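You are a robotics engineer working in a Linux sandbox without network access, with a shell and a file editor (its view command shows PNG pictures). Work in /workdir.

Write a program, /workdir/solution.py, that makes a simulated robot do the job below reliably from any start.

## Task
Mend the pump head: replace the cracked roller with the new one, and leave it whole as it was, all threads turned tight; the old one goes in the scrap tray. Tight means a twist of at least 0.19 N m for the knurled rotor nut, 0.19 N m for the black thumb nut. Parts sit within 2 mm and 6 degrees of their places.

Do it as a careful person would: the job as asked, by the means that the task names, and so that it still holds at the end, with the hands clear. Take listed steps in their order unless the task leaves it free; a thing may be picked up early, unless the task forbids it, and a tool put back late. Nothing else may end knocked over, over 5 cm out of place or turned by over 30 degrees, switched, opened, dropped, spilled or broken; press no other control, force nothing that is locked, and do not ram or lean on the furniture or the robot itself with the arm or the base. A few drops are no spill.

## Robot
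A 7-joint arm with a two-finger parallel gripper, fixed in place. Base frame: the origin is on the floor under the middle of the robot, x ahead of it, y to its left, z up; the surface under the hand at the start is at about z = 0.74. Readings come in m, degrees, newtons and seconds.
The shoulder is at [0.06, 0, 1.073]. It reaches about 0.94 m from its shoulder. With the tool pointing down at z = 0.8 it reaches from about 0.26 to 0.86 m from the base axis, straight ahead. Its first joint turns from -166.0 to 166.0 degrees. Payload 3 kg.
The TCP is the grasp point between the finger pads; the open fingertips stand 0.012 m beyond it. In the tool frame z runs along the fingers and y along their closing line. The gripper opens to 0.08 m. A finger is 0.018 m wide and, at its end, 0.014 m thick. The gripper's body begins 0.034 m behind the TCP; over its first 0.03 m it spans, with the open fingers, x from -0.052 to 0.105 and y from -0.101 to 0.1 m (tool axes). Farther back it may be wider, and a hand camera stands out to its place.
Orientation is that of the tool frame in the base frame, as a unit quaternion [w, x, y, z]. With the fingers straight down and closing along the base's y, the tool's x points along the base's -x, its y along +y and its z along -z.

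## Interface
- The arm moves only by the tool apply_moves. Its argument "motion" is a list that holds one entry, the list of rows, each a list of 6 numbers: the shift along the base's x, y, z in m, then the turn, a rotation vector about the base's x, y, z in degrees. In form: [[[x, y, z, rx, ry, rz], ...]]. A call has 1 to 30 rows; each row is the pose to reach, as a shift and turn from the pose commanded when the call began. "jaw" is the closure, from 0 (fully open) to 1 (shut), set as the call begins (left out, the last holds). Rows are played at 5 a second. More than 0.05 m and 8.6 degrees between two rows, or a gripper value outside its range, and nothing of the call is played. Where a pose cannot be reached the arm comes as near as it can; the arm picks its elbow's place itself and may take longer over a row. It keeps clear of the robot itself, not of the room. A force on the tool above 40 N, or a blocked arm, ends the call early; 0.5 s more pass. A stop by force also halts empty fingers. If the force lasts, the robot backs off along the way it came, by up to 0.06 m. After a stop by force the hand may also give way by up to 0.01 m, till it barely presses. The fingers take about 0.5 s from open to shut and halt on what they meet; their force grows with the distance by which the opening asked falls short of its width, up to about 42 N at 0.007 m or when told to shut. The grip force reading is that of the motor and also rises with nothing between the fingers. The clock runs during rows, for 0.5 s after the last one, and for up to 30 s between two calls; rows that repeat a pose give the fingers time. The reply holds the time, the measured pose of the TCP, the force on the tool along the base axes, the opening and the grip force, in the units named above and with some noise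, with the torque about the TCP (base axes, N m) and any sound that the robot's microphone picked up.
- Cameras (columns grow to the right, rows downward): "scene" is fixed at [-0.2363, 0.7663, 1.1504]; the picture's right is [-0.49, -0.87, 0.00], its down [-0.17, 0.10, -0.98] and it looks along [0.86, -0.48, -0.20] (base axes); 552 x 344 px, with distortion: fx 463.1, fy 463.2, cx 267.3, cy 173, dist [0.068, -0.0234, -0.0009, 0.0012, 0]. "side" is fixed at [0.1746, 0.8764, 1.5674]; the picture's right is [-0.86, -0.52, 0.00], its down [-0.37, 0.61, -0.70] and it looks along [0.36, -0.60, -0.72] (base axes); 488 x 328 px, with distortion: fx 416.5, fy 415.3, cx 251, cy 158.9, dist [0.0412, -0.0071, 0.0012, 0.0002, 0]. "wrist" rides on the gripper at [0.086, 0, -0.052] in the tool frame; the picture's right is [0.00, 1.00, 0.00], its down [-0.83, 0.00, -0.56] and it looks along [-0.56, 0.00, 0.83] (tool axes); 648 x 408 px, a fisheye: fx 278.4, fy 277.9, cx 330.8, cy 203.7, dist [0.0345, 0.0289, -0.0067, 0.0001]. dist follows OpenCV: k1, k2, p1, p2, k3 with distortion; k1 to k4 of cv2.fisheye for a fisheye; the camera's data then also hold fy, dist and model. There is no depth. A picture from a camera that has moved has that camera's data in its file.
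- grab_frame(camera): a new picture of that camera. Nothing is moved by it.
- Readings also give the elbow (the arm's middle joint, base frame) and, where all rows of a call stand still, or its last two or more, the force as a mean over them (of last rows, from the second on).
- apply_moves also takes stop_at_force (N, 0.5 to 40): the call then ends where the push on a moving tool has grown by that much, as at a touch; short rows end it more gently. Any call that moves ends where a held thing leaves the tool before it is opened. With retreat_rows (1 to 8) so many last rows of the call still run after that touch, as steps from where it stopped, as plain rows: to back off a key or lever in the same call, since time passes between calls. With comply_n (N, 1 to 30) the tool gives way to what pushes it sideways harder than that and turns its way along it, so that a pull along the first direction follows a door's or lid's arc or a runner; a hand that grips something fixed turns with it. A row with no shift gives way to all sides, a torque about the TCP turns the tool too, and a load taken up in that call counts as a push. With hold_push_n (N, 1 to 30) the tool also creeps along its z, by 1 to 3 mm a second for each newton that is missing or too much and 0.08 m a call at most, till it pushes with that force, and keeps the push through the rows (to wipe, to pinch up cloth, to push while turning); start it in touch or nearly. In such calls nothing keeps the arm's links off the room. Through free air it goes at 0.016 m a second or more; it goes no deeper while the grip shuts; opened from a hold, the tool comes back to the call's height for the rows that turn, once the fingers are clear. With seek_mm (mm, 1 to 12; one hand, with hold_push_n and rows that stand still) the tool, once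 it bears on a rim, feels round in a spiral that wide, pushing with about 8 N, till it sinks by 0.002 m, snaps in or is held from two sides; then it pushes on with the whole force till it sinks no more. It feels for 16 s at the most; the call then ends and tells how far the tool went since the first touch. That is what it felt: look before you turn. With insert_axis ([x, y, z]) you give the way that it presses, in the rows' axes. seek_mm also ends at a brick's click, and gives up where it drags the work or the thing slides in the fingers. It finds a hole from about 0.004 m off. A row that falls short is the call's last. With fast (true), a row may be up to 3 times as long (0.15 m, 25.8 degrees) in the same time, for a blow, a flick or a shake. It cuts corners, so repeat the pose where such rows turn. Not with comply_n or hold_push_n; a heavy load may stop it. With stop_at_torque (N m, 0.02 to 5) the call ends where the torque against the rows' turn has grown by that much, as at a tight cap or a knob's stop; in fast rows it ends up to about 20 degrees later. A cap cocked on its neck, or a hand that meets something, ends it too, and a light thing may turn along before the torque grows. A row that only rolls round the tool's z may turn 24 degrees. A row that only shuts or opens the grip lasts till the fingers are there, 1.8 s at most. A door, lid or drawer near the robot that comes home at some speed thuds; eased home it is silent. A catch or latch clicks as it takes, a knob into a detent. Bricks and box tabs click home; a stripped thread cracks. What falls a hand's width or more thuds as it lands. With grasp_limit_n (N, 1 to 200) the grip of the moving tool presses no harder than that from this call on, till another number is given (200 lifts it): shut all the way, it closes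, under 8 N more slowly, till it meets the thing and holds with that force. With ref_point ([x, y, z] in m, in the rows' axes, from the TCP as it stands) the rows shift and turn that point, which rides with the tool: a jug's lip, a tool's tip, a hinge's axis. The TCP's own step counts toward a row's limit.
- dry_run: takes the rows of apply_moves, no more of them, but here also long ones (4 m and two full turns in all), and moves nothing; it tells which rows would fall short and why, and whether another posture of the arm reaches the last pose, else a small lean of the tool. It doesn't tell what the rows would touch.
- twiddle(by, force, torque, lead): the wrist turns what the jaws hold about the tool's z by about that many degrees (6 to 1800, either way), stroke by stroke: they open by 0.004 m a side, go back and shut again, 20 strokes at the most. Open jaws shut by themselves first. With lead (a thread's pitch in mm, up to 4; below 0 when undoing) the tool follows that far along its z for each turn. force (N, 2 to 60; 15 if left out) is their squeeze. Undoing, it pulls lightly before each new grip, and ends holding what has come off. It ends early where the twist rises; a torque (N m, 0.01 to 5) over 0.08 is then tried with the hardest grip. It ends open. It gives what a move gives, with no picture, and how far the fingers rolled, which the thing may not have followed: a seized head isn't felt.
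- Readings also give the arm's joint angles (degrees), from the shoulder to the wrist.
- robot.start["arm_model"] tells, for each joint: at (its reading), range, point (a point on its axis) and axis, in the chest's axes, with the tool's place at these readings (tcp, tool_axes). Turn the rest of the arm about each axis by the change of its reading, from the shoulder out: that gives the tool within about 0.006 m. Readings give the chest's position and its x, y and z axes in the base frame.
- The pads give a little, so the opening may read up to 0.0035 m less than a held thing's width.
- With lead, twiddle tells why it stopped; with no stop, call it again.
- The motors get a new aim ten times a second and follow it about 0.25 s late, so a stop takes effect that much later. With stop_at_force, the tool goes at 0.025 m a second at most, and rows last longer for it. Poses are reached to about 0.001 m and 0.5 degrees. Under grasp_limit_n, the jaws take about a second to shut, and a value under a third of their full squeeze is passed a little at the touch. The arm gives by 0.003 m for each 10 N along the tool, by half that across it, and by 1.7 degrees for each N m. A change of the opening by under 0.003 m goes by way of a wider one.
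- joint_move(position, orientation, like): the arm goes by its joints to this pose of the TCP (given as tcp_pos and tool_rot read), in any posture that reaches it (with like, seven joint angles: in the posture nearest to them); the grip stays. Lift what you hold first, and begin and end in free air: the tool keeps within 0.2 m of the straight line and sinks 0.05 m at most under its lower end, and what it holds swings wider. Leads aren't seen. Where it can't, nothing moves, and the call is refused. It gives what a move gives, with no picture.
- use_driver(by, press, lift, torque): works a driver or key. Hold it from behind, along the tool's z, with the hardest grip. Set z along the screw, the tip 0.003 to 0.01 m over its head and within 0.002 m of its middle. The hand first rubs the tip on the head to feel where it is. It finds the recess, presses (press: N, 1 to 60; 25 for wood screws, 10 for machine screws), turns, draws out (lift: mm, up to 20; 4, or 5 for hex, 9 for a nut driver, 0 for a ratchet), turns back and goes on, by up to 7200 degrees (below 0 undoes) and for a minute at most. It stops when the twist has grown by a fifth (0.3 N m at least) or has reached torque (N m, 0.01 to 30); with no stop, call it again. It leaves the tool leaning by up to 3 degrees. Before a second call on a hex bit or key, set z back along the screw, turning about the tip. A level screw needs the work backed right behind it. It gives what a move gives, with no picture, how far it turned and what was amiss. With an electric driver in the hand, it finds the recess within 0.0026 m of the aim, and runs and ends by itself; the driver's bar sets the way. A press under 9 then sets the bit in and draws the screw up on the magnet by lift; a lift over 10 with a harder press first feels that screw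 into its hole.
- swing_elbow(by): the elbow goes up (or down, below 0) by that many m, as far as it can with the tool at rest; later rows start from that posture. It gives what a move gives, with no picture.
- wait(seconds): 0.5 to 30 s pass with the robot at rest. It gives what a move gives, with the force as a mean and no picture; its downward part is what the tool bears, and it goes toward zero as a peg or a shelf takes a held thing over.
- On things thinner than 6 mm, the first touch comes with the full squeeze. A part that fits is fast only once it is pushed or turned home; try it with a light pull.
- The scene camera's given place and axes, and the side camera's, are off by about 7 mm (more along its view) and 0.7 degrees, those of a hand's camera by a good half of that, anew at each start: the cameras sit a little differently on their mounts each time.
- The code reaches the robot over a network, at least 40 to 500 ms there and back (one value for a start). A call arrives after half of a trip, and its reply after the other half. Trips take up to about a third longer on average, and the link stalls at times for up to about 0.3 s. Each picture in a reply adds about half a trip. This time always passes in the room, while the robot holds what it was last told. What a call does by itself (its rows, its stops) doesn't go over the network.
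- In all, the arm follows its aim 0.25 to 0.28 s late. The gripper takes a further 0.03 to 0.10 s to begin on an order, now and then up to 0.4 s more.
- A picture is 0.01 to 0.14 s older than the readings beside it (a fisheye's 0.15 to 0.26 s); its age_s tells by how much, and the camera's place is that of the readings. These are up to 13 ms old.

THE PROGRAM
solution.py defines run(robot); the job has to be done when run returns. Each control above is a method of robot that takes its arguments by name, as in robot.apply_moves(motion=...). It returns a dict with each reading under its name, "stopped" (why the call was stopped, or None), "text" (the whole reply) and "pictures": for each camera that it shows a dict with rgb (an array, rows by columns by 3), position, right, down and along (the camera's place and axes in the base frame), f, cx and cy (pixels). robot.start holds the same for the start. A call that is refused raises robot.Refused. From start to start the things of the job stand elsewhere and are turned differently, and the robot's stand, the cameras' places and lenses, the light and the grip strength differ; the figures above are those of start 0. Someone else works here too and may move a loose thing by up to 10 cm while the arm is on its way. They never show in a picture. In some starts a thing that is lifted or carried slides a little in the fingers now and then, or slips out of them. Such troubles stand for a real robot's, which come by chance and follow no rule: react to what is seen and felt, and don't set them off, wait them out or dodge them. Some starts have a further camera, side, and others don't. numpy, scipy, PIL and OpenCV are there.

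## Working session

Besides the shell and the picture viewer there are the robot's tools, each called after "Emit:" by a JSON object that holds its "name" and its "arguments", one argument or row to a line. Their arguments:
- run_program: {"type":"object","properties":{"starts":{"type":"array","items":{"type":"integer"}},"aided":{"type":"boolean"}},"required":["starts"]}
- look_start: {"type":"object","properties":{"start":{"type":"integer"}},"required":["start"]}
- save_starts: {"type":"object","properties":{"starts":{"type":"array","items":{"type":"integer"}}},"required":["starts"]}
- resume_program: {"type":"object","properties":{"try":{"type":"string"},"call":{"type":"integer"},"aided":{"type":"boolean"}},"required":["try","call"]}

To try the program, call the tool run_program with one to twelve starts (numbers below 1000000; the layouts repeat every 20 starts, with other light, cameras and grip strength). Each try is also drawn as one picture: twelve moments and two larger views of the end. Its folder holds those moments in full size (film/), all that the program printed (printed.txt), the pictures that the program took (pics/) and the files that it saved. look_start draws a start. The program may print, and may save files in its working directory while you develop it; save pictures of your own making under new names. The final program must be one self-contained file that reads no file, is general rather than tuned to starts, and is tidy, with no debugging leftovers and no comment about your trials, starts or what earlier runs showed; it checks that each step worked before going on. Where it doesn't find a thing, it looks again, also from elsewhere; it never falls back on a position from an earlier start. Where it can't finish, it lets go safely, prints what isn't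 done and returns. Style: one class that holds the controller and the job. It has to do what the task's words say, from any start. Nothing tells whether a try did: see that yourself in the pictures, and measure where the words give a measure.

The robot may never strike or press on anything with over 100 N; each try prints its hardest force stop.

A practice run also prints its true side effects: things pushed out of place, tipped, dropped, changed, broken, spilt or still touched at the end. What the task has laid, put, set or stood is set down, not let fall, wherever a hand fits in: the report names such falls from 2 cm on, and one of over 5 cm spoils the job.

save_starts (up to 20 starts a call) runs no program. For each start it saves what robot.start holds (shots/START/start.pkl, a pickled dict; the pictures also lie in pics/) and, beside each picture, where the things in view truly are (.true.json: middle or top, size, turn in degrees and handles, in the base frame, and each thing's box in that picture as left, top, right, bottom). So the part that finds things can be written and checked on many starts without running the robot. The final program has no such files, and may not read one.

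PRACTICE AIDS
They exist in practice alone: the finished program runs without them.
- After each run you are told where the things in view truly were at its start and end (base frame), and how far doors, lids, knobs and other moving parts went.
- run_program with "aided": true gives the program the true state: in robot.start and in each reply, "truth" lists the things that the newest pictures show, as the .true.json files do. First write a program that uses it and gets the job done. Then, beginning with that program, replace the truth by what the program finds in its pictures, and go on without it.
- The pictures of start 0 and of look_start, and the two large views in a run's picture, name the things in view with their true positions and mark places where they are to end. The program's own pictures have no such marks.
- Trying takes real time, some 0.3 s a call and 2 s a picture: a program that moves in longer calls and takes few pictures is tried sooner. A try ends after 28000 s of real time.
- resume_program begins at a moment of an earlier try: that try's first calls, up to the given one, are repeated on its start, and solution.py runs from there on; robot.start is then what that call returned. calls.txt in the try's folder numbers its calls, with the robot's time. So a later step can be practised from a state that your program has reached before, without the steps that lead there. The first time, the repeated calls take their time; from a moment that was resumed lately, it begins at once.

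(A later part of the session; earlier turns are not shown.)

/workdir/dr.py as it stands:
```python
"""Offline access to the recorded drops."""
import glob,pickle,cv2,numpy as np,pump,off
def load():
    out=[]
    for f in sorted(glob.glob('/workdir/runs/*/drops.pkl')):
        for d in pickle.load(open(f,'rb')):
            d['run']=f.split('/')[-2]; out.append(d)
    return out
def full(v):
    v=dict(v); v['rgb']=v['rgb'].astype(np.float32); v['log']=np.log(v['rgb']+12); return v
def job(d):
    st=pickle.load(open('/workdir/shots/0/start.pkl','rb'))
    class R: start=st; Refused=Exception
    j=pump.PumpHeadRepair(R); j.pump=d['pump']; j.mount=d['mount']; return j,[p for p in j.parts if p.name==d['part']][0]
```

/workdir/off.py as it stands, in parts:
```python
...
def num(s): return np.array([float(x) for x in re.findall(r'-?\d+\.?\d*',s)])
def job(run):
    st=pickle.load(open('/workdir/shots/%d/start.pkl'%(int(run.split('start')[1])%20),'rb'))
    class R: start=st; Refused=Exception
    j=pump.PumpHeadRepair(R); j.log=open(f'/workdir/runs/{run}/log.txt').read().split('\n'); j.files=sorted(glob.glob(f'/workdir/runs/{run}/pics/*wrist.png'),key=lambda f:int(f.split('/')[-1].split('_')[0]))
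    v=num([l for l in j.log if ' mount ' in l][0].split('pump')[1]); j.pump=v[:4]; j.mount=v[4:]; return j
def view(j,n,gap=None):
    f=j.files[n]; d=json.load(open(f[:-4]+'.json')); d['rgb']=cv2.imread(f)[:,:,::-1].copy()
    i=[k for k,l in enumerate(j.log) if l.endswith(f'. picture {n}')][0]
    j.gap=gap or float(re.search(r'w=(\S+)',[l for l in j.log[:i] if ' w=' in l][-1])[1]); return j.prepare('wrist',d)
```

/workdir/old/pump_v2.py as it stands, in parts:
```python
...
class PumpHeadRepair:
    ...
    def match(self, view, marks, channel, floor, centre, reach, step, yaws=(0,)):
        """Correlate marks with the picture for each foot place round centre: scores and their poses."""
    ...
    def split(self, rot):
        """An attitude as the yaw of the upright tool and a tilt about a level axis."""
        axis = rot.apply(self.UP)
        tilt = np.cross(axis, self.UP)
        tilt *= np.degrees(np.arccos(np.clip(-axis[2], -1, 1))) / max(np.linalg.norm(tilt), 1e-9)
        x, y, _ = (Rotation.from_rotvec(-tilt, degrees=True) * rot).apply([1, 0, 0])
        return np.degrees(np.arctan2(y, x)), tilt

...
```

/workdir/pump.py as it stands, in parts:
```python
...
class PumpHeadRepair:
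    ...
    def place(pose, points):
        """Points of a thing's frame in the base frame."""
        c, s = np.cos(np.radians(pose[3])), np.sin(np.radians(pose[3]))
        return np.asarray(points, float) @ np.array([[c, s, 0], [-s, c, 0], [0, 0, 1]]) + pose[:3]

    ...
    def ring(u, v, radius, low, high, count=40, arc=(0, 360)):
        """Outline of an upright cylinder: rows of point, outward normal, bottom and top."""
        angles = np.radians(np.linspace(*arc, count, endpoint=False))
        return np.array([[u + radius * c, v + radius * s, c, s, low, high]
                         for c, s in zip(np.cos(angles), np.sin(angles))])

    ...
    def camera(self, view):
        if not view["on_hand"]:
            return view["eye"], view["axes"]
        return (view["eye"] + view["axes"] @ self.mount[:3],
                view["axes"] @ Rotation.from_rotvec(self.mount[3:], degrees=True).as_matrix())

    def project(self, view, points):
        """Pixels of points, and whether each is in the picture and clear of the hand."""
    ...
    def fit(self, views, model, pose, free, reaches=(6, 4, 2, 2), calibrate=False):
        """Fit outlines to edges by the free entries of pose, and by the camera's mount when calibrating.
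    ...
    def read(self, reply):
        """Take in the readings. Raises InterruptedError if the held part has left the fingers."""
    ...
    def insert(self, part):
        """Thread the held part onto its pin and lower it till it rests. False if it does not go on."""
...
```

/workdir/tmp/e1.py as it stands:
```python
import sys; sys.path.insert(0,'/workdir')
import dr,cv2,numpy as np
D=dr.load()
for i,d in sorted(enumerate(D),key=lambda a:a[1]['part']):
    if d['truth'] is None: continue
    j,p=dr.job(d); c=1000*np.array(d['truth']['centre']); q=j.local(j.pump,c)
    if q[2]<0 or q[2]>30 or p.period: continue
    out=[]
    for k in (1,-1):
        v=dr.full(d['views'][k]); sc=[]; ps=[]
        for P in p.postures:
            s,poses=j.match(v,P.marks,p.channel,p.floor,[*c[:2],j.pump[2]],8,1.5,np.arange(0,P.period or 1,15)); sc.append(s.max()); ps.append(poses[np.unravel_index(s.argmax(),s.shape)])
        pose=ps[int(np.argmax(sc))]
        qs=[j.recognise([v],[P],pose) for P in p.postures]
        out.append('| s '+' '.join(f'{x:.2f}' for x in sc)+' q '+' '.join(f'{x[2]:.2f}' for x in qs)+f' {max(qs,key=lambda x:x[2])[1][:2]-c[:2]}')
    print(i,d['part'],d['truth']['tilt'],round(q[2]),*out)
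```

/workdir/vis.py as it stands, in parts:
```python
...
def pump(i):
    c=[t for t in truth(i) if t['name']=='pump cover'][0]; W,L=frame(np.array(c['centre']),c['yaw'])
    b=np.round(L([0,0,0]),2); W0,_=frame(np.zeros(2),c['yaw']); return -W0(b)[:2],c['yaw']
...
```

```bash
cd /workdir; awk '/> install rotor nut/{on=1} on' runs/020_start6/log.txt | grep -vE 'wait|picture [0-9]|> track_pump|< track_pump' | cut -c1-210 | head -110
```

```text
 400  723.2  > install rotor nut
 401  725.2    . apply 7  [ -0.4   0.5 214.9] j7=-3 F=[ 0.2  0.2 -0.1] Mz=0.0 w=12.5  
 403  726.4   pump [615.3 374.9 739.3 315.2]
 404  728.6   . apply 4  [ 93.    1.5 240. ] j7=-11 F=[ 0.1 -0.3  0.2] Mz=-0.02 w=12.5  
 406  729.8   > pick_up rotor nut
 406  729.8    > approach rotor nut ()
 407  732.1     . apply 8  [ -43.9 -184.   214.4] j7=-11 F=[-0.8 -0.6  0.5] Mz=-0.01 w=12.5  
 409  733.3     < candidates rotor nut = ([454.1 275.8 739.3 315.2]) cpu 0.0
 409  733.3     < recognise = (rotor nut, [455.2 277.  739.3 315.2], 0.75) cpu 0.2
 409  733.3     < stance rotor nut = (585.17, 0) cpu 0.0
 410  734.7     . apply 2 {'jaw': 0.55} [ -44.5 -182.3  214.2] j7=-11 F=[0.  0.2 0.9] Mz=-0.01 w=35.5  
 411  741.3     . apply 30 {'stop_at_force': 4} [ -45.1 -183.    81.7] j7=2 F=[-0.1  0.  -0.3] Mz=0.01 w=35.5  
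 412  742.7     . apply 4 {'stop_at_force': 4} [ -44.6 -182.9   72.6] j7=3 F=[0.4 0.2 0. ] Mz=0.02 w=35.5  
 414  743.9     < recognise = (rotor nut, [455.9 277.8 736.5 315.2], 0.70) cpu 0.4
 414  743.9    < approach rotor nut = (rotor nut, 585.17, 0) cpu 0.7
 414  743.9    T approach rotor nut rotor nut [ -44.7 -181.3   -2.9] err [ 1.9  1.8 -3.5] tilt 0
 414  743.9    > grasp rotor nut [455.9 277.8 754.5] rot
 415  747.6     . apply 13 {'stop_at_force': 4} [ -45.1 -182.7   26. ] j7=7 F=[-0.1  0.   0.4] Mz=0.0 w=35.5  
 416  748.8     . apply 3 {'stop_at_force': 5} [ -44.8 -180.9   26.3] j7=7 F=[-0.1 -0.2 -0.7] Mz=0.0 w=35.5  
 417  750.4     . apply 5 {'stop_at_force': 4} [ -44.7 -180.6   14.8] j7=8 F=[ 0.5  0.2 -0.1] Mz=0.0 w=35.5  
 418  751.6     . apply 2 {'jaw': 1.0} [ -44.8 -180.7   14.7] j7=8 F=[-0.3  0.3 -0. ] Mz=0.01 w=24.7  
 418  751.6    < grasp rotor nut = True cpu 0.0
 418  751.6   < pick_up rotor nut = None cpu 0.7
 418  751.6   > insert rotor nut
 418  751.6    > carry [614.8 374.6 878.3] rot
 419  754.4     . apply 11  [ -44.7 -181.2  152.5] j7=-6 F=[ 0.   0.6 -0.3] Mz=-0.02 w=24.7  
 420  759.3     . apply 21  [ -1.   -0.7 203.2] j7=-157 F=[ 0.4 -0.5  0. ] Mz=0.01 w=24.7  
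 421  760.3     . apply 2  [  0.2  -0.5 203.1] j7=-157 F=[-0.   0.  -0.3] Mz=0.0 w=24.7  
 421  760.3    < carry = None cpu 0.0
 421  760.3    > pump_unmoved
 423  761.5     T inhand rotor nut true [ 3.3 -0.1 14.4] believed [ 0.6 -0.  17.5] tilt 0 twist -157.4
 423  761.5    < pump_unmoved = True cpu 0.0
 424  765.8    . apply 18 {'stop_at_force': 4} [ -0.7  -0.7 153. ] j7=-156 F=[-0.2  0.4 -0.2] Mz=0.0 w=24.7  
 425  767.0    . apply 3 {'stop_at_force': 5} [ -0.   -0.5 153. ] j7=-156 F=[ 0.4 -0.1 -1.2] Mz=-0.03 w=24.7  
 426  769.1    . apply 14 {'stop_at_force': 4} [ -0.1  -0.1 147. ] j7=-155 F=[-0.8 -0.8  0.9] Mz=-0.02 w=24.7 r 8: TOUCH 
 426  769.1   < insert rotor nut = True cpu 0.0
 426  769.1   > screw_on rotor nut
 427  773.0    . apply 12 {'stop_at_torque': 0.15, 'hold_push_n': 4, 'jaw': 1.0} [  0.3  -0.5 146.9] j7=80 F=[-0.4 -1.9  4.7] Mz=-0.02 w=24.7  
 428  774.0    . apply 2 {'jaw': 0.57} [ -0.8  -0.8 142.6] j7=79 F=[-0.4  0.2 -0.4] Mz=-0.01 w=34.7  
 429  777.1    . apply 13  [ -0.4  -0.  141.9] j7=-178 F=[-0.3  0.3  0.2] Mz=0.01 w=34.7  
 430  779.7    . apply 13 {'stop_at_torque': 0.15, 'hold_push_n': 4, 'jaw': 1.0} [  0.3   0.2 141.9] j7=-151 F=[ 0.1 -0.7  0.5] Mz=0.08 w=7.0 r 4: the torque grew by the amount asked; the commanded pose is now 
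 430  779.7   < screw_on rotor nut = False cpu 0.0
 431  780.9   . apply 2 {'jaw': 0.55} [  0.3   0.2 142. ] j7=-151 F=[ 0.3 -0.   0.1] Mz=0.02 w=35.9  
 431  780.9   > feel rotor nut
 432  782.3     . apply 4  [  0.8   0.2 215.2] j7=-154 F=[0.2 0.  0.2] Mz=0.03 w=35.9  
 433  787.0     . apply 21  [  0.2   0.  215.2] j7=-5 F=[ 0.7 -0.5 -0.1] Mz=0.01 w=35.9  
 435  788.2    pump [615.3 374.9 739.3 315.2]
 436  789.5    . apply 2 {'jaw': 0.88} [  0.2   0.  215.3] j7=-5 F=[ 0.1 -0.3  0.1] Mz=-0.04 w=10.0  
 437  791.5    . apply 7  [ -0.   -0.2 162.9] j7=-4 F=[ 0.2  0.1 -0.6] Mz=0.02 w=10.0  
 438  793.3    . apply 6 {'stop_at_force': 5} [  0.3   0.2 149.4] j7=-4 F=[ 0.2 -0.6 -0.6] Mz=-0.01 w=10.0  
 439  795.3    . apply 7 {'stop_at_force': 4} [  0.3   0.6 142.4] j7=-4 F=[ 0.1 -0.5 -0.3] Mz=0.03 w=10.0  
 440  796.7    . apply 4  [  0.1   0.9 215.2] j7=-5 F=[ 0.  -0.4 -0.4] Mz=-0.02 w=10.0  
 440  796.7   < feel rotor nut = None cpu 0.0
 440  796.7   > retrieve rotor nut
 440  796.7    > find_on_pump rotor nut
 441  797.7      . apply 2  [ -0.    1.  214.9] j7=-5 F=[-0.2 -0.2 -0.2] Mz=-0.01 w=10.0  
 443  798.9     pump [615.3 374.9 739.3 315.2]
 444  800.4     . apply 4  [ 95.7  -0.  240.2] j7=-14 F=[0.5 0.5 0. ] Mz=0.03 w=10.0  
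 446  801.5    < find_on_pump rotor nut = None cpu 0.5
 446  801.5    > pick_up rotor nut
 446  801.5     > approach rotor nut ()
 447  803.5      . apply 4  [  0.3   0.4 215.9] j7=-5 F=[-0.3 -0.2  0.8] Mz=-0.03 w=10.0  
 449  804.6      < candidates rotor nut = () cpu 0.0
 450  805.8      . apply 2  [  0.3   0.4 215.8] j7=-5 F=[ 0.3 -0.3 -0. ] Mz=-0.07 w=10.0  
 452  806.9      < candidates rotor nut = ([681.3 443.9 739.3 315.2], [702.3 508.4 739.3 450.2]) cpu 0.1
 452  806.9      < recognise = (lying, [682.  448.1 739.3 452.1], 0.68) cpu 0.2
 452  806.9      < stance rotor nut = (405.17, 0) cpu 0.0
 453  812.1      . apply 21 {'jaw': 0.55} [ -3.4  91.1 215.7] j7=-160 F=[-0.1 -0.4  0.1] Mz=0.0 w=35.8  
 454  813.5      . apply 4 {'jaw': 0.55} [ -4.1  99.8 214.3] j7=-176 F=[-0.4  0.3  0.7] Mz=-0.01 w=35.8  
 455  820.2      . apply 30 {'stop_at_force': 4} [-4.  99.5 82. ] j7=-174 F=[ 0.3 -0.3 -0.2] Mz=-0.01 w=35.8  
 456  821.6      . apply 4 {'stop_at_force': 4} [-4.  99.5 73. ] j7=-173 F=[ 1.  -0.6  0. ] Mz=-0.03 w=35.8  
 458  822.8      < recognise = (lying, [678.3 448.8 736.3 453.7], 0.55) cpu 0.6
 458  822.8      < recognise = (lying, [696.2 506.1 739.3 575.4], 0.54) cpu 0.2
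 459  826.4      . apply 7  [ -2.5  99.3 214.7] j7=-175 F=[-0.5  0.   1. ] Mz=-0.03 w=35.8  
 460  831.2      . apply 21  [   0.1 -211.2  319.7] j7=-40 F=[-0.1  0.1  0.5] Mz=0.01 w=35.8  
 461  832.6      . apply 4  [   1.2 -240.2  330.3] j7=-29 F=[ 0.2 -0.1  0.3] Mz=0.01 w=35.8  
 463  833.8      < candidates rotor nut = ([403.8 784.4 739.3 480.2], [403.8 682.4 739.3 450.2], [385.8 287.9 739.3 315.2], [702.3 172.4 739.3 420.2]) cpu 1.0
 463  833.8      < candidates rotor nut = ([400.8 785.9 739.3 435.2]) cpu 0.0
 463  833.8      < candidates rotor nut = ([403.8 683.9 739.3 450.2]) cpu 0.0
 463  833.8      < candidates rotor nut = () cpu 0.0
 463  833.8      < candidates rotor nut = ([699.3 173.9 739.3 405.2]) cpu 0.0
 464  836.7      . apply 6  [-101.7 -223.7  215.3] j7=-14 F=[-0.2  0.4 -0.6] Mz=-0.01 w=35.8  
 466  837.9      < candidates rotor nut = ([370.8 283.4 739.3 345.2]) cpu 0.0
 466  837.9      < recognise = (lying, [369.5 289.3 739.3 405.4], 0.75) cpu 0.2
 466  837.9      < stance rotor nut = (585.17, 0) cpu 0.0
 467  839.2      . apply 2 {'jaw': 0.55} [-113.8 -234.1  215.2] j7=-14 F=[0.  0.  0.2] Mz=-0.01 w=35.8  
 468  845.8      . apply 30 {'stop_at_force': 4} [-113.1 -233.7   81.1] j7=20 F=[0.4 0.5 0.6] Mz=0.01 w=35.8  
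 469  847.2      . apply 4 {'stop_at_force': 4} [-112.7 -234.    72.5] j7=22 F=[-0.2  0.9  0. ] Mz=-0.02 w=35.8  
 471  848.3      < recognise = (lying, [370.6 291.1 732.5 404. ], 0.54) cpu 0.5
 472  850.9      . apply 7  [-113.1 -234.2  213.7] j7=-17 F=[ 0.3 -0.4 -0.2] Mz=-0.01 w=35.8  
 473  853.9      . apply 11  [ 201.5 -220.3  329.5] j7=-37 F=[-0.8 -0.6  0.2] Mz=0.01 w=35.8  
 475  855.0      < candidates rotor nut = ([403.8 785.9 739.3 480.2], [711.3 166.4 739.3 465.2], [412.8 680.9 739.3 465.2], [436.8 698.9 739.3 315.2]) cpu 1.0
 475  855.0      < candidates rotor nut = ([402.3 784.4 739.3 420.2]) cpu 0.0
 475  855.0      < candidates rotor nut = ([711.3 166.4 739.3 315.2]) cpu 0.0
 475  855.0      < candidates rotor nut = ([415.8 682.4 739.3 480.2]) cpu 0.0
 475  855.0      < candidates rotor nut = ([427.8 691.4 739.3 315.2]) cpu 0.0
 475  855.0      < candidates rotor nut = ([460.8 725.9 739.3 330.2]) cpu 0.0
 476  858.3      . apply 7  [180.4 -20.3 329.6] j7=-16 F=[-0.1 -1.2 -0.4] Mz=-0.02 w=35.8  
 478  859.5      < candidates rotor nut = ([408.3 784.4 739.3 480.2], [418.8 683.9 739.3 480.2], [450.3 712.4 739.3 315.2], [718.8 170.9 739.3 480.2]) cpu 1.0
 478  859.5      < candidates rotor nut = ([408.3 784.4 739.3 480.2]) cpu 0.0
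 478  859.5      < candidates rotor nut = ([418.8 682.4 739.3 480.2]) cpu 0.0
 478  859.5      < candidates rotor nut = ([457.8 719.9 739.3 315.2]) cpu 0.0
 478  859.5      < candidates rotor nut = ([718.8 172.4 739.3 480.2]) cpu 0.0
 478  859.5      < candidates rotor nut = ([465.3 727.4 739.3 315.2]) cpu 0.0
 478  859.5      < candidates rotor nut = ([696.3 209.9 739.3 480.2]) cpu 0.0
 479  862.6      . apply 7  [  0.3 -19.9 330.5] j7=-2 F=[ 0.   0.  -0.1] Mz=0.0 w=35.8  
 481  863.8      < candidates rotor nut = ([696.3 212.9 739.3 390.2], [406.8 787.4 739.3 480.2], [730.8 332.9 739.3 435.2]) cpu 1.1
 481  863.8      < candidates rotor nut = ([690.3 215.9 739.3 480.2]) cpu 0.0
 481  863.8      < candidates rotor nut = ([406.8 787.4 739.3 480.2]) cpu 0.0
 481  863.8      < candidates rotor nut = () cpu 0.0
```

View /workdir/runs/020_start6/film.png

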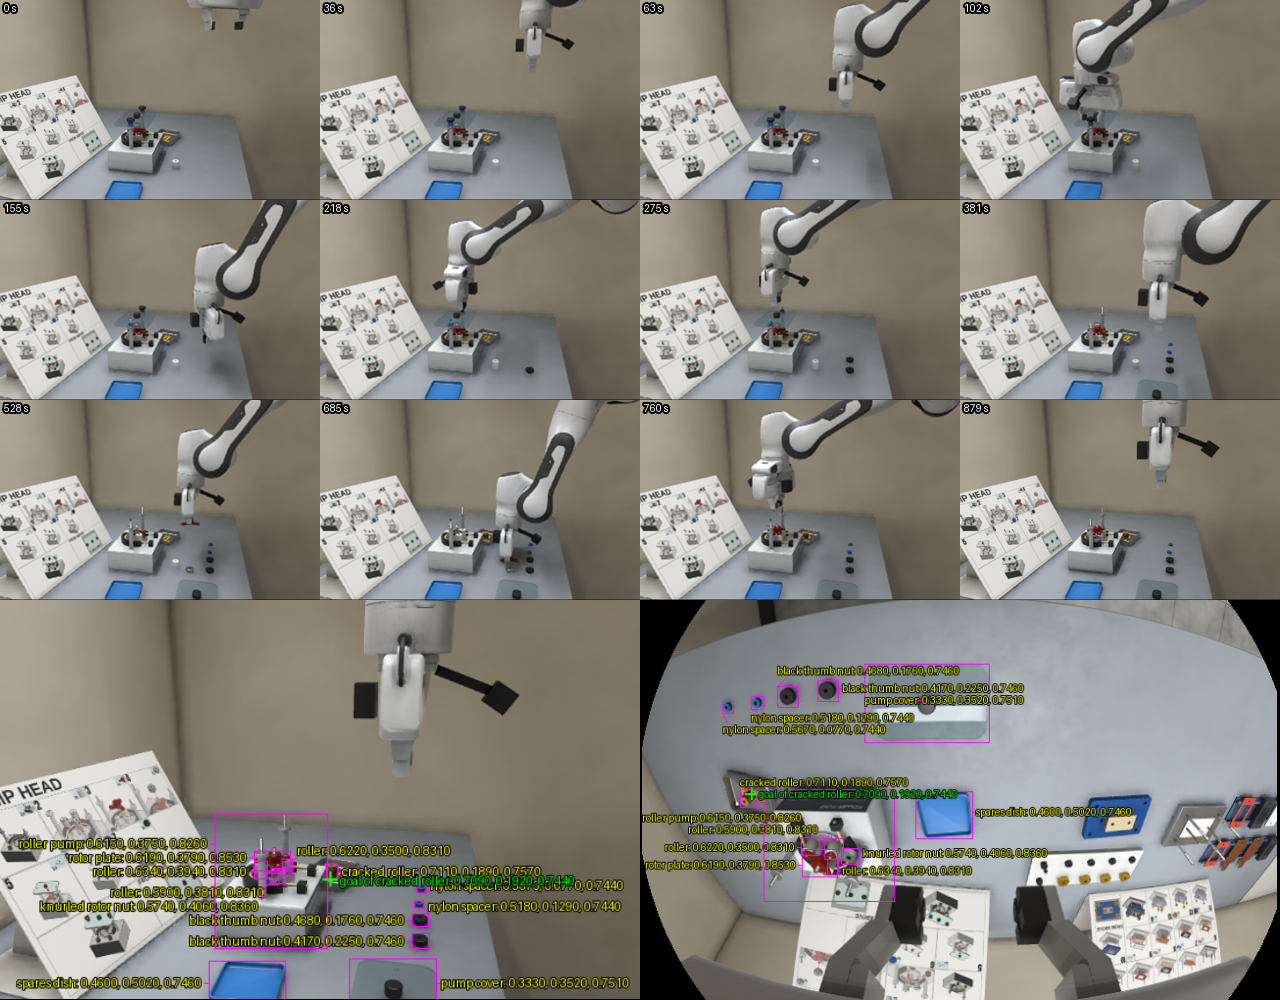

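```bash
cd /workdir; grep -h 'T approach' runs/01[3-9]*/log.txt runs/020*/log.txt | sed -E 's/^ *[0-9]+ +[0-9.]+ +T approach //' > tmp/ap.txt; python3 - <<'E'
import re,collections,numpy as np
R=collections.defaultdict(list)
for l in open('/workdir/tmp/ap.txt'):
    m=re.search(r'err \[([^\]]*)\]',l)
    if not m: continue
    n=re.match(r'(thumb nut|spacer|cover|rotor nut|rotor plate|new roller|cracked roller)',l).group(1)
    R[n].append([float(x) for x in m.group(1).split()][:3])
np.set_printoptions(precision=1,suppress=True,linewidth=200)
for n,v in R.items():
    v=np.array(v); v=v[np.abs(v).max(1)<20]; print(n,len(v),'xy',np.sort(np.hypot(v[:,0],v[:,1]))[::-1][:8],'z',np.sort(v[:,2])[[0,1,2,-3,-2,-1]])
E
ls runs/020_start6/pics | wc -l; ls runs/020_start6/pics | sed -n '1,6p'; grep -nE 'picture' runs/020_start6/log.txt | awk '$2>=405 && $2<=424'; cat off.py; sed -n '/def approach/,/def pick_up/p' old/pump_v2.py
```

```text
new roller 29 xy [1.  1.  0.9 0.9 0.8 0.8 0.8 0.7] z [-0.6 -0.4 -0.3  0.6  0.8  1.2]
rotor plate 17 xy [5.5 5.4 5.2 5.2 5.1 5.1 5.  4.8] z [-2.1 -1.9 -1.6 -0.2 -0.1 -0. ]
rotor nut 16 xy [2.6 1.4 0.8 0.7 0.7 0.7 0.6 0.6] z [-3.5 -1.3 -1.   0.1  0.5  0.6]
cover 17 xy [1.  0.9 0.9 0.8 0.7 0.6 0.6 0.6] z [-1.  -0.9 -0.7 -0.2 -0.  -0. ]
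spacer 32 xy [1.6 1.5 1.4 1.3 1.2 1.1 1.1 1. ] z [-1.8 -1.5 -1.4 -0.1  0.  -0. ]
thumb nut 34 xy [1.1 1.1 1.  0.9 0.9 0.9 0.9 0.8] z [-1.8 -1.5 -1.4  0.5  0.9  0.9]
174
000_scene.json
000_scene.png
000_side.json
000_side.png
000_wrist.json
000_wrist.png
668: 406  729.8   . picture 66
673: 409  733.3     . picture 67
681: 414  743.9     . picture 68
700: 423  761.5     . picture 69
"""Offline harness: a job object with the calibration of a logged run, and its pictures."""
import re,glob,json,pickle,cv2,importlib,numpy as np,pump
np.set_printoptions(precision=1,suppress=True,linewidth=200)
def num(s): return np.array([float(x) for x in re.findall(r'-?\d+\.?\d*',s)])
def job(run):
    st=pickle.load(open('/workdir/shots/%d/start.pkl'%(int(run.split('start')[1])%20),'rb'))
    class R: start=st; Refused=Exception
    j=pump.PumpHeadRepair(R); j.log=open(f'/workdir/runs/{run}/log.txt').read().split('\n'); j.files=sorted(glob.glob(f'/workdir/runs/{run}/pics/*wrist.png'),key=lambda f:int(f.split('/')[-1].split('_')[0]))
    v=num([l for l in j.log if ' mount ' in l][0].split('pump')[1]); j.pump=v[:4]; j.mount=v[4:]; return j
def view(j,n,gap=None):
    f=j.files[n]; d=json.load(open(f[:-4]+'.json')); d['rgb']=cv2.imread(f)[:,:,::-1].copy()
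    i=[k for k,l in enumerate(j.log) if l.endswith(f'. picture {n}')][0]
    j.gap=gap or float(re.search(r'w=(\S+)',[l for l in j.log[:i] if ' w=' in l][-1])[1]); return j.prepare('wrist',d)
    def approach(self, part, shunned):
        """Find the part on the table and hover close over it. Gives its pose and the tool's yaw and lean."""
        for rough, view in self.sightings(part):
            if part.period:
                rough[3] = self.nearest(rough[3], part.pose[3], part.period)
                yaws = rough[3] + self.seat_yaw(part) - self.on_pump(part.seat)[3] + np.arange(0, 360, part.period)
            else:
                yaws = self.pump[3] + np.arange(0, 360, 15)
            yaw, lean = self.stance(part, rough[:3] + part.grip * self.UP, yaws, (0, -8, -15, 10, 20, 30), shunned)
            if lean or part.home is None:
                part.home = self.free_spot(part)
            self.travel(rough, self.attitude(yaw, lean), opening=part.width + 10)
            self.go(rough[:3] + (part.grip + 55) * self.UP, step=4.5, stop_at_force=4)
            free = (0, 1, 2, 3) if part.period else (0, 1, 2)
            pose, quality = self.fit([view, self.look()], part.outline, rough, free)
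            if quality > 0.5 and -3 < pose[2] - self.pump[2] < 8:
                return pose, yaw + pose[3] - rough[3], lean
        raise RuntimeError(f"the {part.name} was not found")

    def pick_up(self, part):
```

```bash
cd /workdir; cat > tmp/e7.py <<'E'
import sys; sys.path.insert(0,'/workdir')
import off,cv2,numpy as np
j=off.job('020_start6'); p=j.rotor_nut
true=np.array([454.0,276.0,740,0])
vs=[off.view(j,67),off.view(j,68)]
ims=[]
for v in vs:
    c=j.project(v,true[None,:3]+[0,0,7])[0][0].astype(int); h=26 if v is vs[0] else 52; k=520/(2*h)
    im=cv2.resize(v['rgb'][c[1]-h:c[1]+h,c[0]-h:c[0]+h,::-1].astype(np.uint8),None,fx=k,fy=k,interpolation=cv2.INTER_CUBIC).copy()
    for pose,col in((true,(0,255,0)),(np.array([455.9,277.8,736.5,0]),(0,0,255))):
        for o,ch in p.outline:
            n=j.place([0,0,0,0],o[:,2:5]*[1,1,0]); pts=j.place(pose,o[:,[0,1,5]]); f=((j.camera(v)[0]-pts)*n).sum(1)>0
            pts[:,2]=pose[2]+np.where(f,o[:,4],o[:,5])
            for q in j.project(v,pts)[0]: cv2.circle(im,tuple(((q-c+h+0.5)*k).astype(int)),2,col,-1)
    ims.append(im)
cv2.imwrite('tmp/a.png',np.hstack(ims))
for free in((0,1),(0,1,2)):
  for V in (vs[:1],vs[1:],vs):
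    r,q=j.fit(V,p.outline,np.array([455.2,277,739.3,315]),free); print(free,len(V),r-true,q)
E
python3 tmp/e7.py
```

```text
(0, 1) 1 [  1.1   0.8  -0.7 315. ] 0.7333333333333333
(0, 1) 1 [  0.2   0.1  -0.7 315. ] 0.6333333333333333
(0, 1) 2 [  0.4   0.2  -0.7 315. ] 0.5083333333333333
(0, 1, 2) 1 [ -5.7  -6.1  25.1 315. ] 0.6166666666666667
(0, 1, 2) 1 [  1.6   1.5  -3.2 315. ] 0.65
(0, 1, 2) 2 [  1.7   1.6  -3.4 315. ] 0.7166666666666667
```

View /workdir/tmp/a.png

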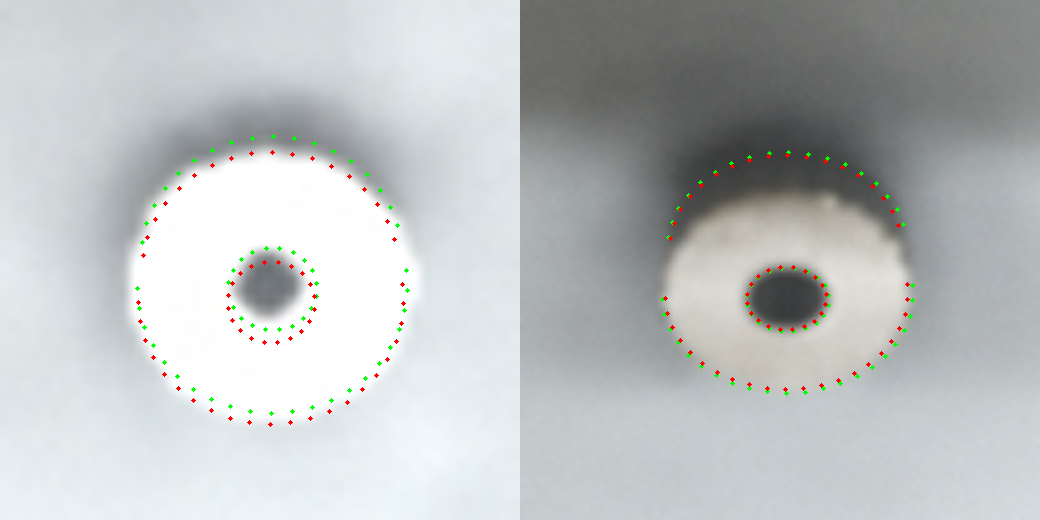

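```bash
cd /workdir; cat > tmp/e8.py <<'E'
import re,glob,numpy as np,collections
R=collections.defaultdict(list)
for f in sorted(glob.glob('/workdir/runs/01[3-9]*/log.txt')+glob.glob('/workdir/runs/02*/log.txt')):
    L=open(f).read().split('\n')
    z=lambda l:float(re.findall(r'\[([^\]]*)\] j7',l)[0].split()[2])
    for i,l in enumerate(L):
        m=re.search(r'> insert (.*)',l)
        if not m: continue
        g=[x for x in L[:i] if "'jaw': 1.0" in x and ' j7' in x][-1]
        e=[k for k in range(i,len(L)) if re.search(r'[<!] insert',L[k])][0]
        t=[x for x in L[i:e] if 'TOUCH' in x]
        R[m[1]].append((f.split('/')[-2],round(z(t[0])-z(g),1) if t else None,any('seek' in x for x in L[i:e]),any('hold_push' in x for x in L[i:e]),L[e].split('=')[-1].split()[0]))
for n,v in R.items():
    print(n,sorted(x[1] for x in v if x[1]),[x for x in v if x[2] or x[3] or x[4]!='True'])
E
python3 tmp/e8.py
```

```text
new roller [77.8, 77.8, 77.8, 77.8, 77.9, 77.9, 78.0, 78.1, 78.2, 78.2, 78.2, 78.4, 79.8, 105.9, 106.3, 109.5] [('013_start20', 109.5, True, True, 'True'), ('013_start39', 79.8, False, True, 'True'), ('015_start36', 106.3, True, True, 'True'), ('020_start12', 105.9, True, True, 'True')]
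rotor plate [104.3, 104.6, 104.7, 105.3, 106.0, 121.0, 121.2, 121.3, 121.3, 121.3, 121.4, 121.5, 121.5, 126.2, 132.3, 132.4] [('013_start20', 121.3, False, True, 'True'), ('013_start25', 121.0, False, True, 'True'), ('013_start28', 132.4, True, True, 'True'), ('013_start30', 121.5, False, True, 'True'), ('013_start31', 132.3, True, True, 'True'), ('013_start38', 121.4, False, True, 'True'), ('013_start39', 121.3, False, True, 'True'), ('014_start35', 121.5, False, True, 'True'), ('015_start21', 121.2, False, True, 'True'), ('015_start36', 121.3, False, True, 'True'), ('020_start6', 126.2, True, True, 'True')]
rotor nut [128.6, 128.6, 128.7, 128.9, 129.0, 129.0, 129.1, 129.1, 129.1, 129.3, 131.3, 131.3, 132.1, 132.1, 132.3, 132.4] [('013_start20', 131.3, True, True, 'True'), ('013_start25', 132.1, True, True, 'True'), ('013_start31', 132.1, True, True, 'True'), ('015_start21', 132.4, True, True, 'True')]
cover [147.8, 147.8, 147.9, 147.9, 147.9, 147.9, 147.9, 148.0, 148.1, 148.2, 148.2, 148.3, 160.6, 169.4, 170.4, 171.8, 175.0] [('013_start20', 170.4, False, False, 'False'), ('013_start34', 160.6, False, True, 'True'), ('014_start35', 175.0, False, False, 'False')]
spacer [152.6, 152.6, 152.6, 152.6, 152.6, 152.6, 152.6, 152.7, 152.7, 152.7, 152.8, 152.8, 152.9, 152.9, 153.0, 153.0, 153.1, 153.1, 153.1, 153.1, 153.2, 153.2, 157.2, 167.8, 168.5, 169.7, 171.5, 171.9, 172.0] [('013_start20', 171.9, True, True, 'True'), ('013_start22', 157.2, False, True, 'True'), ('013_start22', 172.0, True, True, 'True'), ('013_start28', 168.5, True, True, 'True'), ('013_start30', 171.5, True, True, 'True'), ('013_start34', 169.7, True, True, 'True'), ('015_start21', 167.8, False, True, 'True')]
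thumb nut [166.5, 166.5, 166.6, 166.6, 166.7, 166.8, 166.8, 166.8, 166.9, 166.9, 166.9, 166.9, 166.9, 166.9, 166.9, 167.0, 167.0, 167.1, 167.1, 168.4, 168.6, 171.2, 171.3, 171.3, 171.3, 171.6, 171.7, 171.8] [('013_start28', 171.3, True, True, 'True'), ('013_start30', 171.2, True, True, 'True'), ('013_start31', 171.8, True, True, 'True'), ('015_start21', 171.3, True, True, 'True'), ('015_start21', 171.3, True, True, 'True'), ('020_start12', 171.6, True, True, 'True'), ('020_start13', 171.7, True, True, 'True')]
```

```bash
cd /workdir; python3 tmp/e1.py 2>&1 | cut -c1-200; grep -nE 'picture' runs/020_start6/log.txt | awk '$2>=400 && $2<=446' | head -20
```

```text
14 cracked roller 0 13 | s 0.88 0.87 q 0.75 0.54 [-0.2  0.2] | s 0.88 0.88 q 0.92 0.50 [0.2 0.1]
26 cracked roller 0 13 | s 0.88 0.84 q 0.80 0.57 [0.  0.4] | s 0.86 0.87 q 0.98 0.43 [-0.   0.5]
48 cracked roller 90 11 | s 0.00 0.00 q 0.00 0.00 [-7.5 -7.5] | s 0.89 0.87 q 0.32 0.89 [-0.1  0.3]
7 new roller 90 12 | s 0.38 0.94 q 0.37 1.00 [0.4 1.4] | s 0.38 0.92 q 0.35 1.00 [0.4 1. ]
15 new roller 90 11 | s 0.35 0.93 q 0.42 0.96 [ 0.6 -0.2] | s 0.33 0.85 q 0.40 0.75 [0.8 0.3]
27 new roller 180 13 | s 0.91 0.83 q 1.00 0.54 [-0.1 -0.1] | s 0.96 0.83 q 0.92 0.71 [-0.  -0.2]
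41 new roller 90 12 | s 0.39 0.90 q 0.30 0.75 [0.1 0.5] | s 0.39 0.91 q 0.42 0.75 [2.  1.4]
49 new roller 90 11 | s 0.39 0.86 q 0.43 0.57 [-4.7  5.8] | s 0.37 0.96 q 0.35 1.00 [0.2 1.6]
12 rotor nut 90 13 | s 0.00 0.00 0.00 q 0.00 0.00 0.00 [-7.5 -7.5] | s 0.47 0.47 0.83 q 0.40 0.38 0.68 [-1.2 -0.6]
24 rotor nut 180 6 | s 0.80 0.80 0.49 q 0.73 0.65 0.71 [-0.2 -0.6] | s 0.96 0.96 0.74 q 0.83 0.83 0.64 [-0.1 -0.1]
39 rotor nut 0 7 | s 0.00 0.00 0.00 q 0.00 0.00 0.00 [-7.5 -7.5] | s 0.94 0.94 0.75 q 0.77 0.67 0.64 [0.6 1. ]
46 rotor nut 180 11 | s 0.96 0.96 0.81 q 1.00 0.95 0.75 [-0.7  1.9] | s 0.97 0.97 0.76 q 0.98 0.80 0.68 [1.6 1.3]
2 spacer 0 5 | s 0.82 0.82 q 1.00 0.75 [0.4 1. ] | s 0.87 0.86 q 0.82 0.71 [-0.4  0.6]
3 spacer 180 5 | s 0.84 0.84 q 0.93 0.71 [1.  0.1] | s 0.87 0.87 q 0.78 0.82 [ 0.1 -0.1]
10 spacer 180 4 | s 0.88 0.87 q 1.00 0.71 [0.2 0.2] | s 0.87 0.84 q 0.95 0.75 [0.7 0.9]
11 spacer 0 4 | s 0.88 0.86 q 0.90 1.00 [-0.8 -0.4] | s 0.86 0.81 q 0.88 0.71 [0.6 0.6]
18 spacer 0 5 | s 0.81 0.80 q 1.00 0.79 [0.5 0.1] | s 0.84 0.81 q 0.82 0.71 [ 0.8 -0. ]
19 spacer 90 12 | s 0.80 0.90 q 0.38 0.89 [ 3.6 -0.2] | s 0.84 0.92 q 0.42 0.82 [1.3 0.7]
23 spacer 0 4 | s 0.89 0.87 q 1.00 0.75 [ 0.1 -0.3] | s 0.87 0.84 q 0.82 0.75 [0.2 0.1]
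31 spacer 0 4 | s 0.90 0.89 q 1.00 0.89 [ 0.5 -1.9] | s 0.82 0.79 q 0.83 0.68 [-0.1 -0.2]
37 spacer 0 5 | s 0.74 0.77 q 1.00 0.79 [1.  0.5] | s 0.76 0.82 q 0.98 0.68 [0.8 0.4]
38 spacer 180 9 | s 0.87 0.87 q 0.80 1.00 [2.1 0.5] | s 0.81 0.71 q 0.70 0.75 [1.3 1. ]
44 spacer 90 7 | s 0.75 0.88 q 0.17 0.82 [0.8 0.5] | s 0.75 0.91 q 0.18 1.00 [0.2 0.5]
45 spacer 0 4 | s 0.89 0.89 q 1.00 0.89 [ 0.5 -0. ] | s 0.89 0.86 q 0.88 0.68 [0.3 0.3]
0 thumb nut 0 7 | s 0.93 0.93 0.75 q 0.93 0.87 0.68 [0.4 0.1] | s 0.94 0.94 0.75 q 1.00 0.77 0.54 [0.4 0.6]
1 thumb nut 0 7 | s 0.93 0.93 0.76 q 0.97 0.83 0.61 [ 0.2 -0.2] | s 0.94 0.94 0.74 q 1.00 0.82 0.57 [ 0.4 -0.4]
8 thumb nut 0 6 | s 0.92 0.92 0.73 q 0.97 0.82 0.71 [ 0.1 -1. ] | s 0.92 0.92 0.71 q 0.95 0.73 0.57 [ 0.2 -0.4]
9 thumb nut 0 6 | s 0.00 0.00 0.00 q 0.00 0.00 0.00 [-7.5 -7.5] | s 0.92 0.92 0.70 q 0.98 0.78 0.54 [0.7 0.1]
20 thumb nut 180 6 | s 0.82 0.82 0.76 q 0.78 0.93 0.82 [-0.8  0.9] | s 0.87 0.87 0.76 q 0.82 0.85 0.61 [-0.7  0.5]
21 thumb nut 180 6 | s 0.91 0.91 0.80 q 1.00 1.00 0.54 [-0.8 -0.1] | s 0.94 0.94 0.79 q 0.82 1.00 0.61 [ 0.3 -0. ]
28 thumb nut 180 6 | s 0.89 0.89 0.75 q 0.70 0.85 0.89 [-6.1 -5.4] | s 0.79 0.79 0.61 q 0.82 0.93 0.68 [ 0.  -0.5]
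29 thumb nut 0 6 | s 0.89 0.89 0.71 q 0.87 0.82 0.64 [-0.4 -0.7] | s 0.85 0.85 0.59 q 1.00 0.77 0.57 [-0.1 -0.5]
42 thumb nut 180 6 | s 0.91 0.91 0.78 q 1.00 1.00 0.54 [0.5 0.4] | s 0.95 0.95 0.80 q 0.77 1.00 0.61 [0.7 0.6]
43 thumb nut 0 6 | s 0.93 0.93 0.74 q 0.92 0.85 0.68 [ 0.5 -0.2] | s 0.93 0.93 0.74 q 0.93 0.75 0.61 [ 0.5 -0.1]
663: 403  726.4    . picture 65
668: 406  729.8   . picture 66
673: 409  733.3     . picture 67
681: 414  743.9     . picture 68
700: 423  761.5     . picture 69
719: 435  788.2     . picture 70
733: 443  798.9      . picture 71
738: 446  801.5     . picture 72
```

```bash
cd /workdir; cat > tmp/e9.py <<'E'
import sys; sys.path.insert(0,'/workdir')
import off,cv2,re,numpy as np,glob,collections
np.set_printoptions(precision=2,suppress=True)
R=collections.defaultdict(list)
for run in sorted(glob.glob('/workdir/runs/02*')):
    run=run.split('/')[-1]
    if not glob.glob(f'/workdir/runs/{run}/pics/*wrist.png'): continue
    j=off.job(run); L=j.log; tz=j.pump[2]
    for i,l in enumerate(L):
        m=re.search(r'T approach (thumb nut|spacer|cover|rotor nut|new roller) .*err \[([^\]]*)\]',l)
        if not m or 'lying' in l or 'inverted' in l: continue
        p=[x for x in j.parts if x.name==m[1]][0]
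        got=off.num([x for x in L[:i] if '< recognise' in x][-1].split('[')[1].split(']')[0]); true=got[:3]-off.num(m[2])
        n=[int(x.split()[-1]) for x in L[:i] if '. picture' in x][-2:]
        vs=[off.view(j,k) for k in n]
        outline=p.outline
        if p is j.rotor_nut: outline=[(j.ring(0,0,12.8,13,13),None),p.outline[1]]
        st=np.r_[true[:2]+0.7,tz,got[3]]; y=(3,) if p.period else ()
        ax=vs[1]['axes'][:2,2]; ax=ax/np.linalg.norm(ax); M=np.array([ax,[-ax[1],ax[0]]])
        out=[]
        for V,free,re_ in((vs,(0,1,2),(6,4,2,2)),(vs,(0,1),(6,4,2,2)),(vs[1:],(0,1),(6,4,2,2)),(vs[:1],(0,1),(4,3,2))):
            r,q=j.fit(V,outline,st,free+y,re_); out.append([*(M@(r[:2]-true[:2])),r[2]-true[2],q])
        R[p.name].append(out); 
for n,v in R.items():
    v=np.array(v); print(n,len(v))
    for k,name in enumerate(('2 views z free','2 views','near','far')): print('  ',name.ljust(15),'along',v[:,k,0].round(1),'mean',v[:,k,:3].mean(0),'rms',np.sqrt((v[:,k,:2]**2).mean(0)),'q',v[:,k,3].min().round(2))
E
python3 tmp/e9.py
```

```text
new roller 4
   2 views z free  along [-0.2  0.  -0.  -0.9] mean [-0.29  0.31  0.44] rms [0.48 0.42] q 0.8
   2 views         along [0.1 0.4 0.2 0.4] mean [ 0.27  0.32 -0.48] rms [0.29 0.43] q 0.77
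   near            along [0.1 0.5 0.2 0.3] mean [ 0.29  0.3  -0.48] rms [0.32 0.43] q 0.9
   far             along [-0.9  0.1  0.9  0.5] mean [ 0.15  0.49 -0.48] rms [0.7  0.72] q 0.75
rotor nut 3
   2 views z free  along [0.1 0.8 2.5] mean [ 1.11 -0.06 -1.68] rms [1.49 0.21] q 0.68
   2 views         along [0.2 0.3 0.2] mean [ 0.25 -0.1  -0.47] rms [0.25 0.21] q 0.52
   near            along [0.3 0.1 0.2] mean [ 0.21 -0.08 -0.47] rms [0.21 0.25] q 0.77
   far             along [0.1 0.5 0.3] mean [ 0.28 -0.08 -0.47] rms [0.33 0.16] q 0.67
cover 2
   2 views z free  along [ 0.5 -0.2] mean [ 0.16 -0.09 -0.37] rms [0.38 0.12] q 0.92
   2 views         along [ 0.5 -0.2] mean [ 0.15 -0.09 -0.35] rms [0.43 0.12] q 0.92
   near            along [ 0.6 -0.4] mean [ 0.13 -0.08 -0.35] rms [0.5  0.11] q 0.96
   far             along [ 0.5 -0.1] mean [ 0.19 -0.14 -0.35] rms [0.35 0.2 ] q 0.88
spacer 4
   2 views z free  along [0.2 1.1 0.3 0.9] mean [ 0.6   0.04 -0.66] rms [0.72 0.27] q 0.81
   2 views         along [0.5 0.6 0.1 0.5] mean [ 0.41  0.05 -0.35] rms [0.45 0.28] q 0.83
   near            along [0.6 0.5 0.2 0.4] mean [ 0.44  0.02 -0.35] rms [0.47 0.27] q 0.87
   far             along [0.3 1.  0.3 0.7] mean [ 0.59  0.14 -0.35] rms [0.66 0.27] q 0.83
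thumb nut 4
   2 views z free  along [ 0.2 -0.5 -0.2 -0.2] mean [-0.17 -0.05 -0.16] rms [0.29 0.26] q 0.98
   2 views         along [-0.1 -0.2  0.3 -0.2] mean [-0.05 -0.05 -0.35] rms [0.21 0.25] q 0.98
   near            along [-0.3 -0.1  0.4 -0.2] mean [-0.05 -0.06 -0.35] rms [0.27 0.24] q 1.0
   far             along [ 0.  -0.3  0.1 -0.1] mean [-0.1  -0.06 -0.35] rms [0.18 0.36] q 0.98
```

```bash
cd /workdir; cat > tmp/e10.py <<'E'
import sys; sys.path.insert(0,'/workdir')
import off,cv2,numpy as np
j=off.job('020_start6'); j.pump=np.array([615.3,374.9,739.3,315.2])
V=[off.view(j,n) for n in (65,66,71,72)]
ims=[v['rgb'] for v in V]
im=np.vstack([np.hstack([i[20:290,150:510] for i in ims[:2]]),np.hstack([i[20:290,150:510] for i in ims[2:]])])
cv2.imwrite('tmp/a.png',cv2.resize(im[...,::-1].astype(np.uint8),None,fx=1.6,fy=1.6))
E
python3 tmp/e10.py
```

```text
(no output)
```

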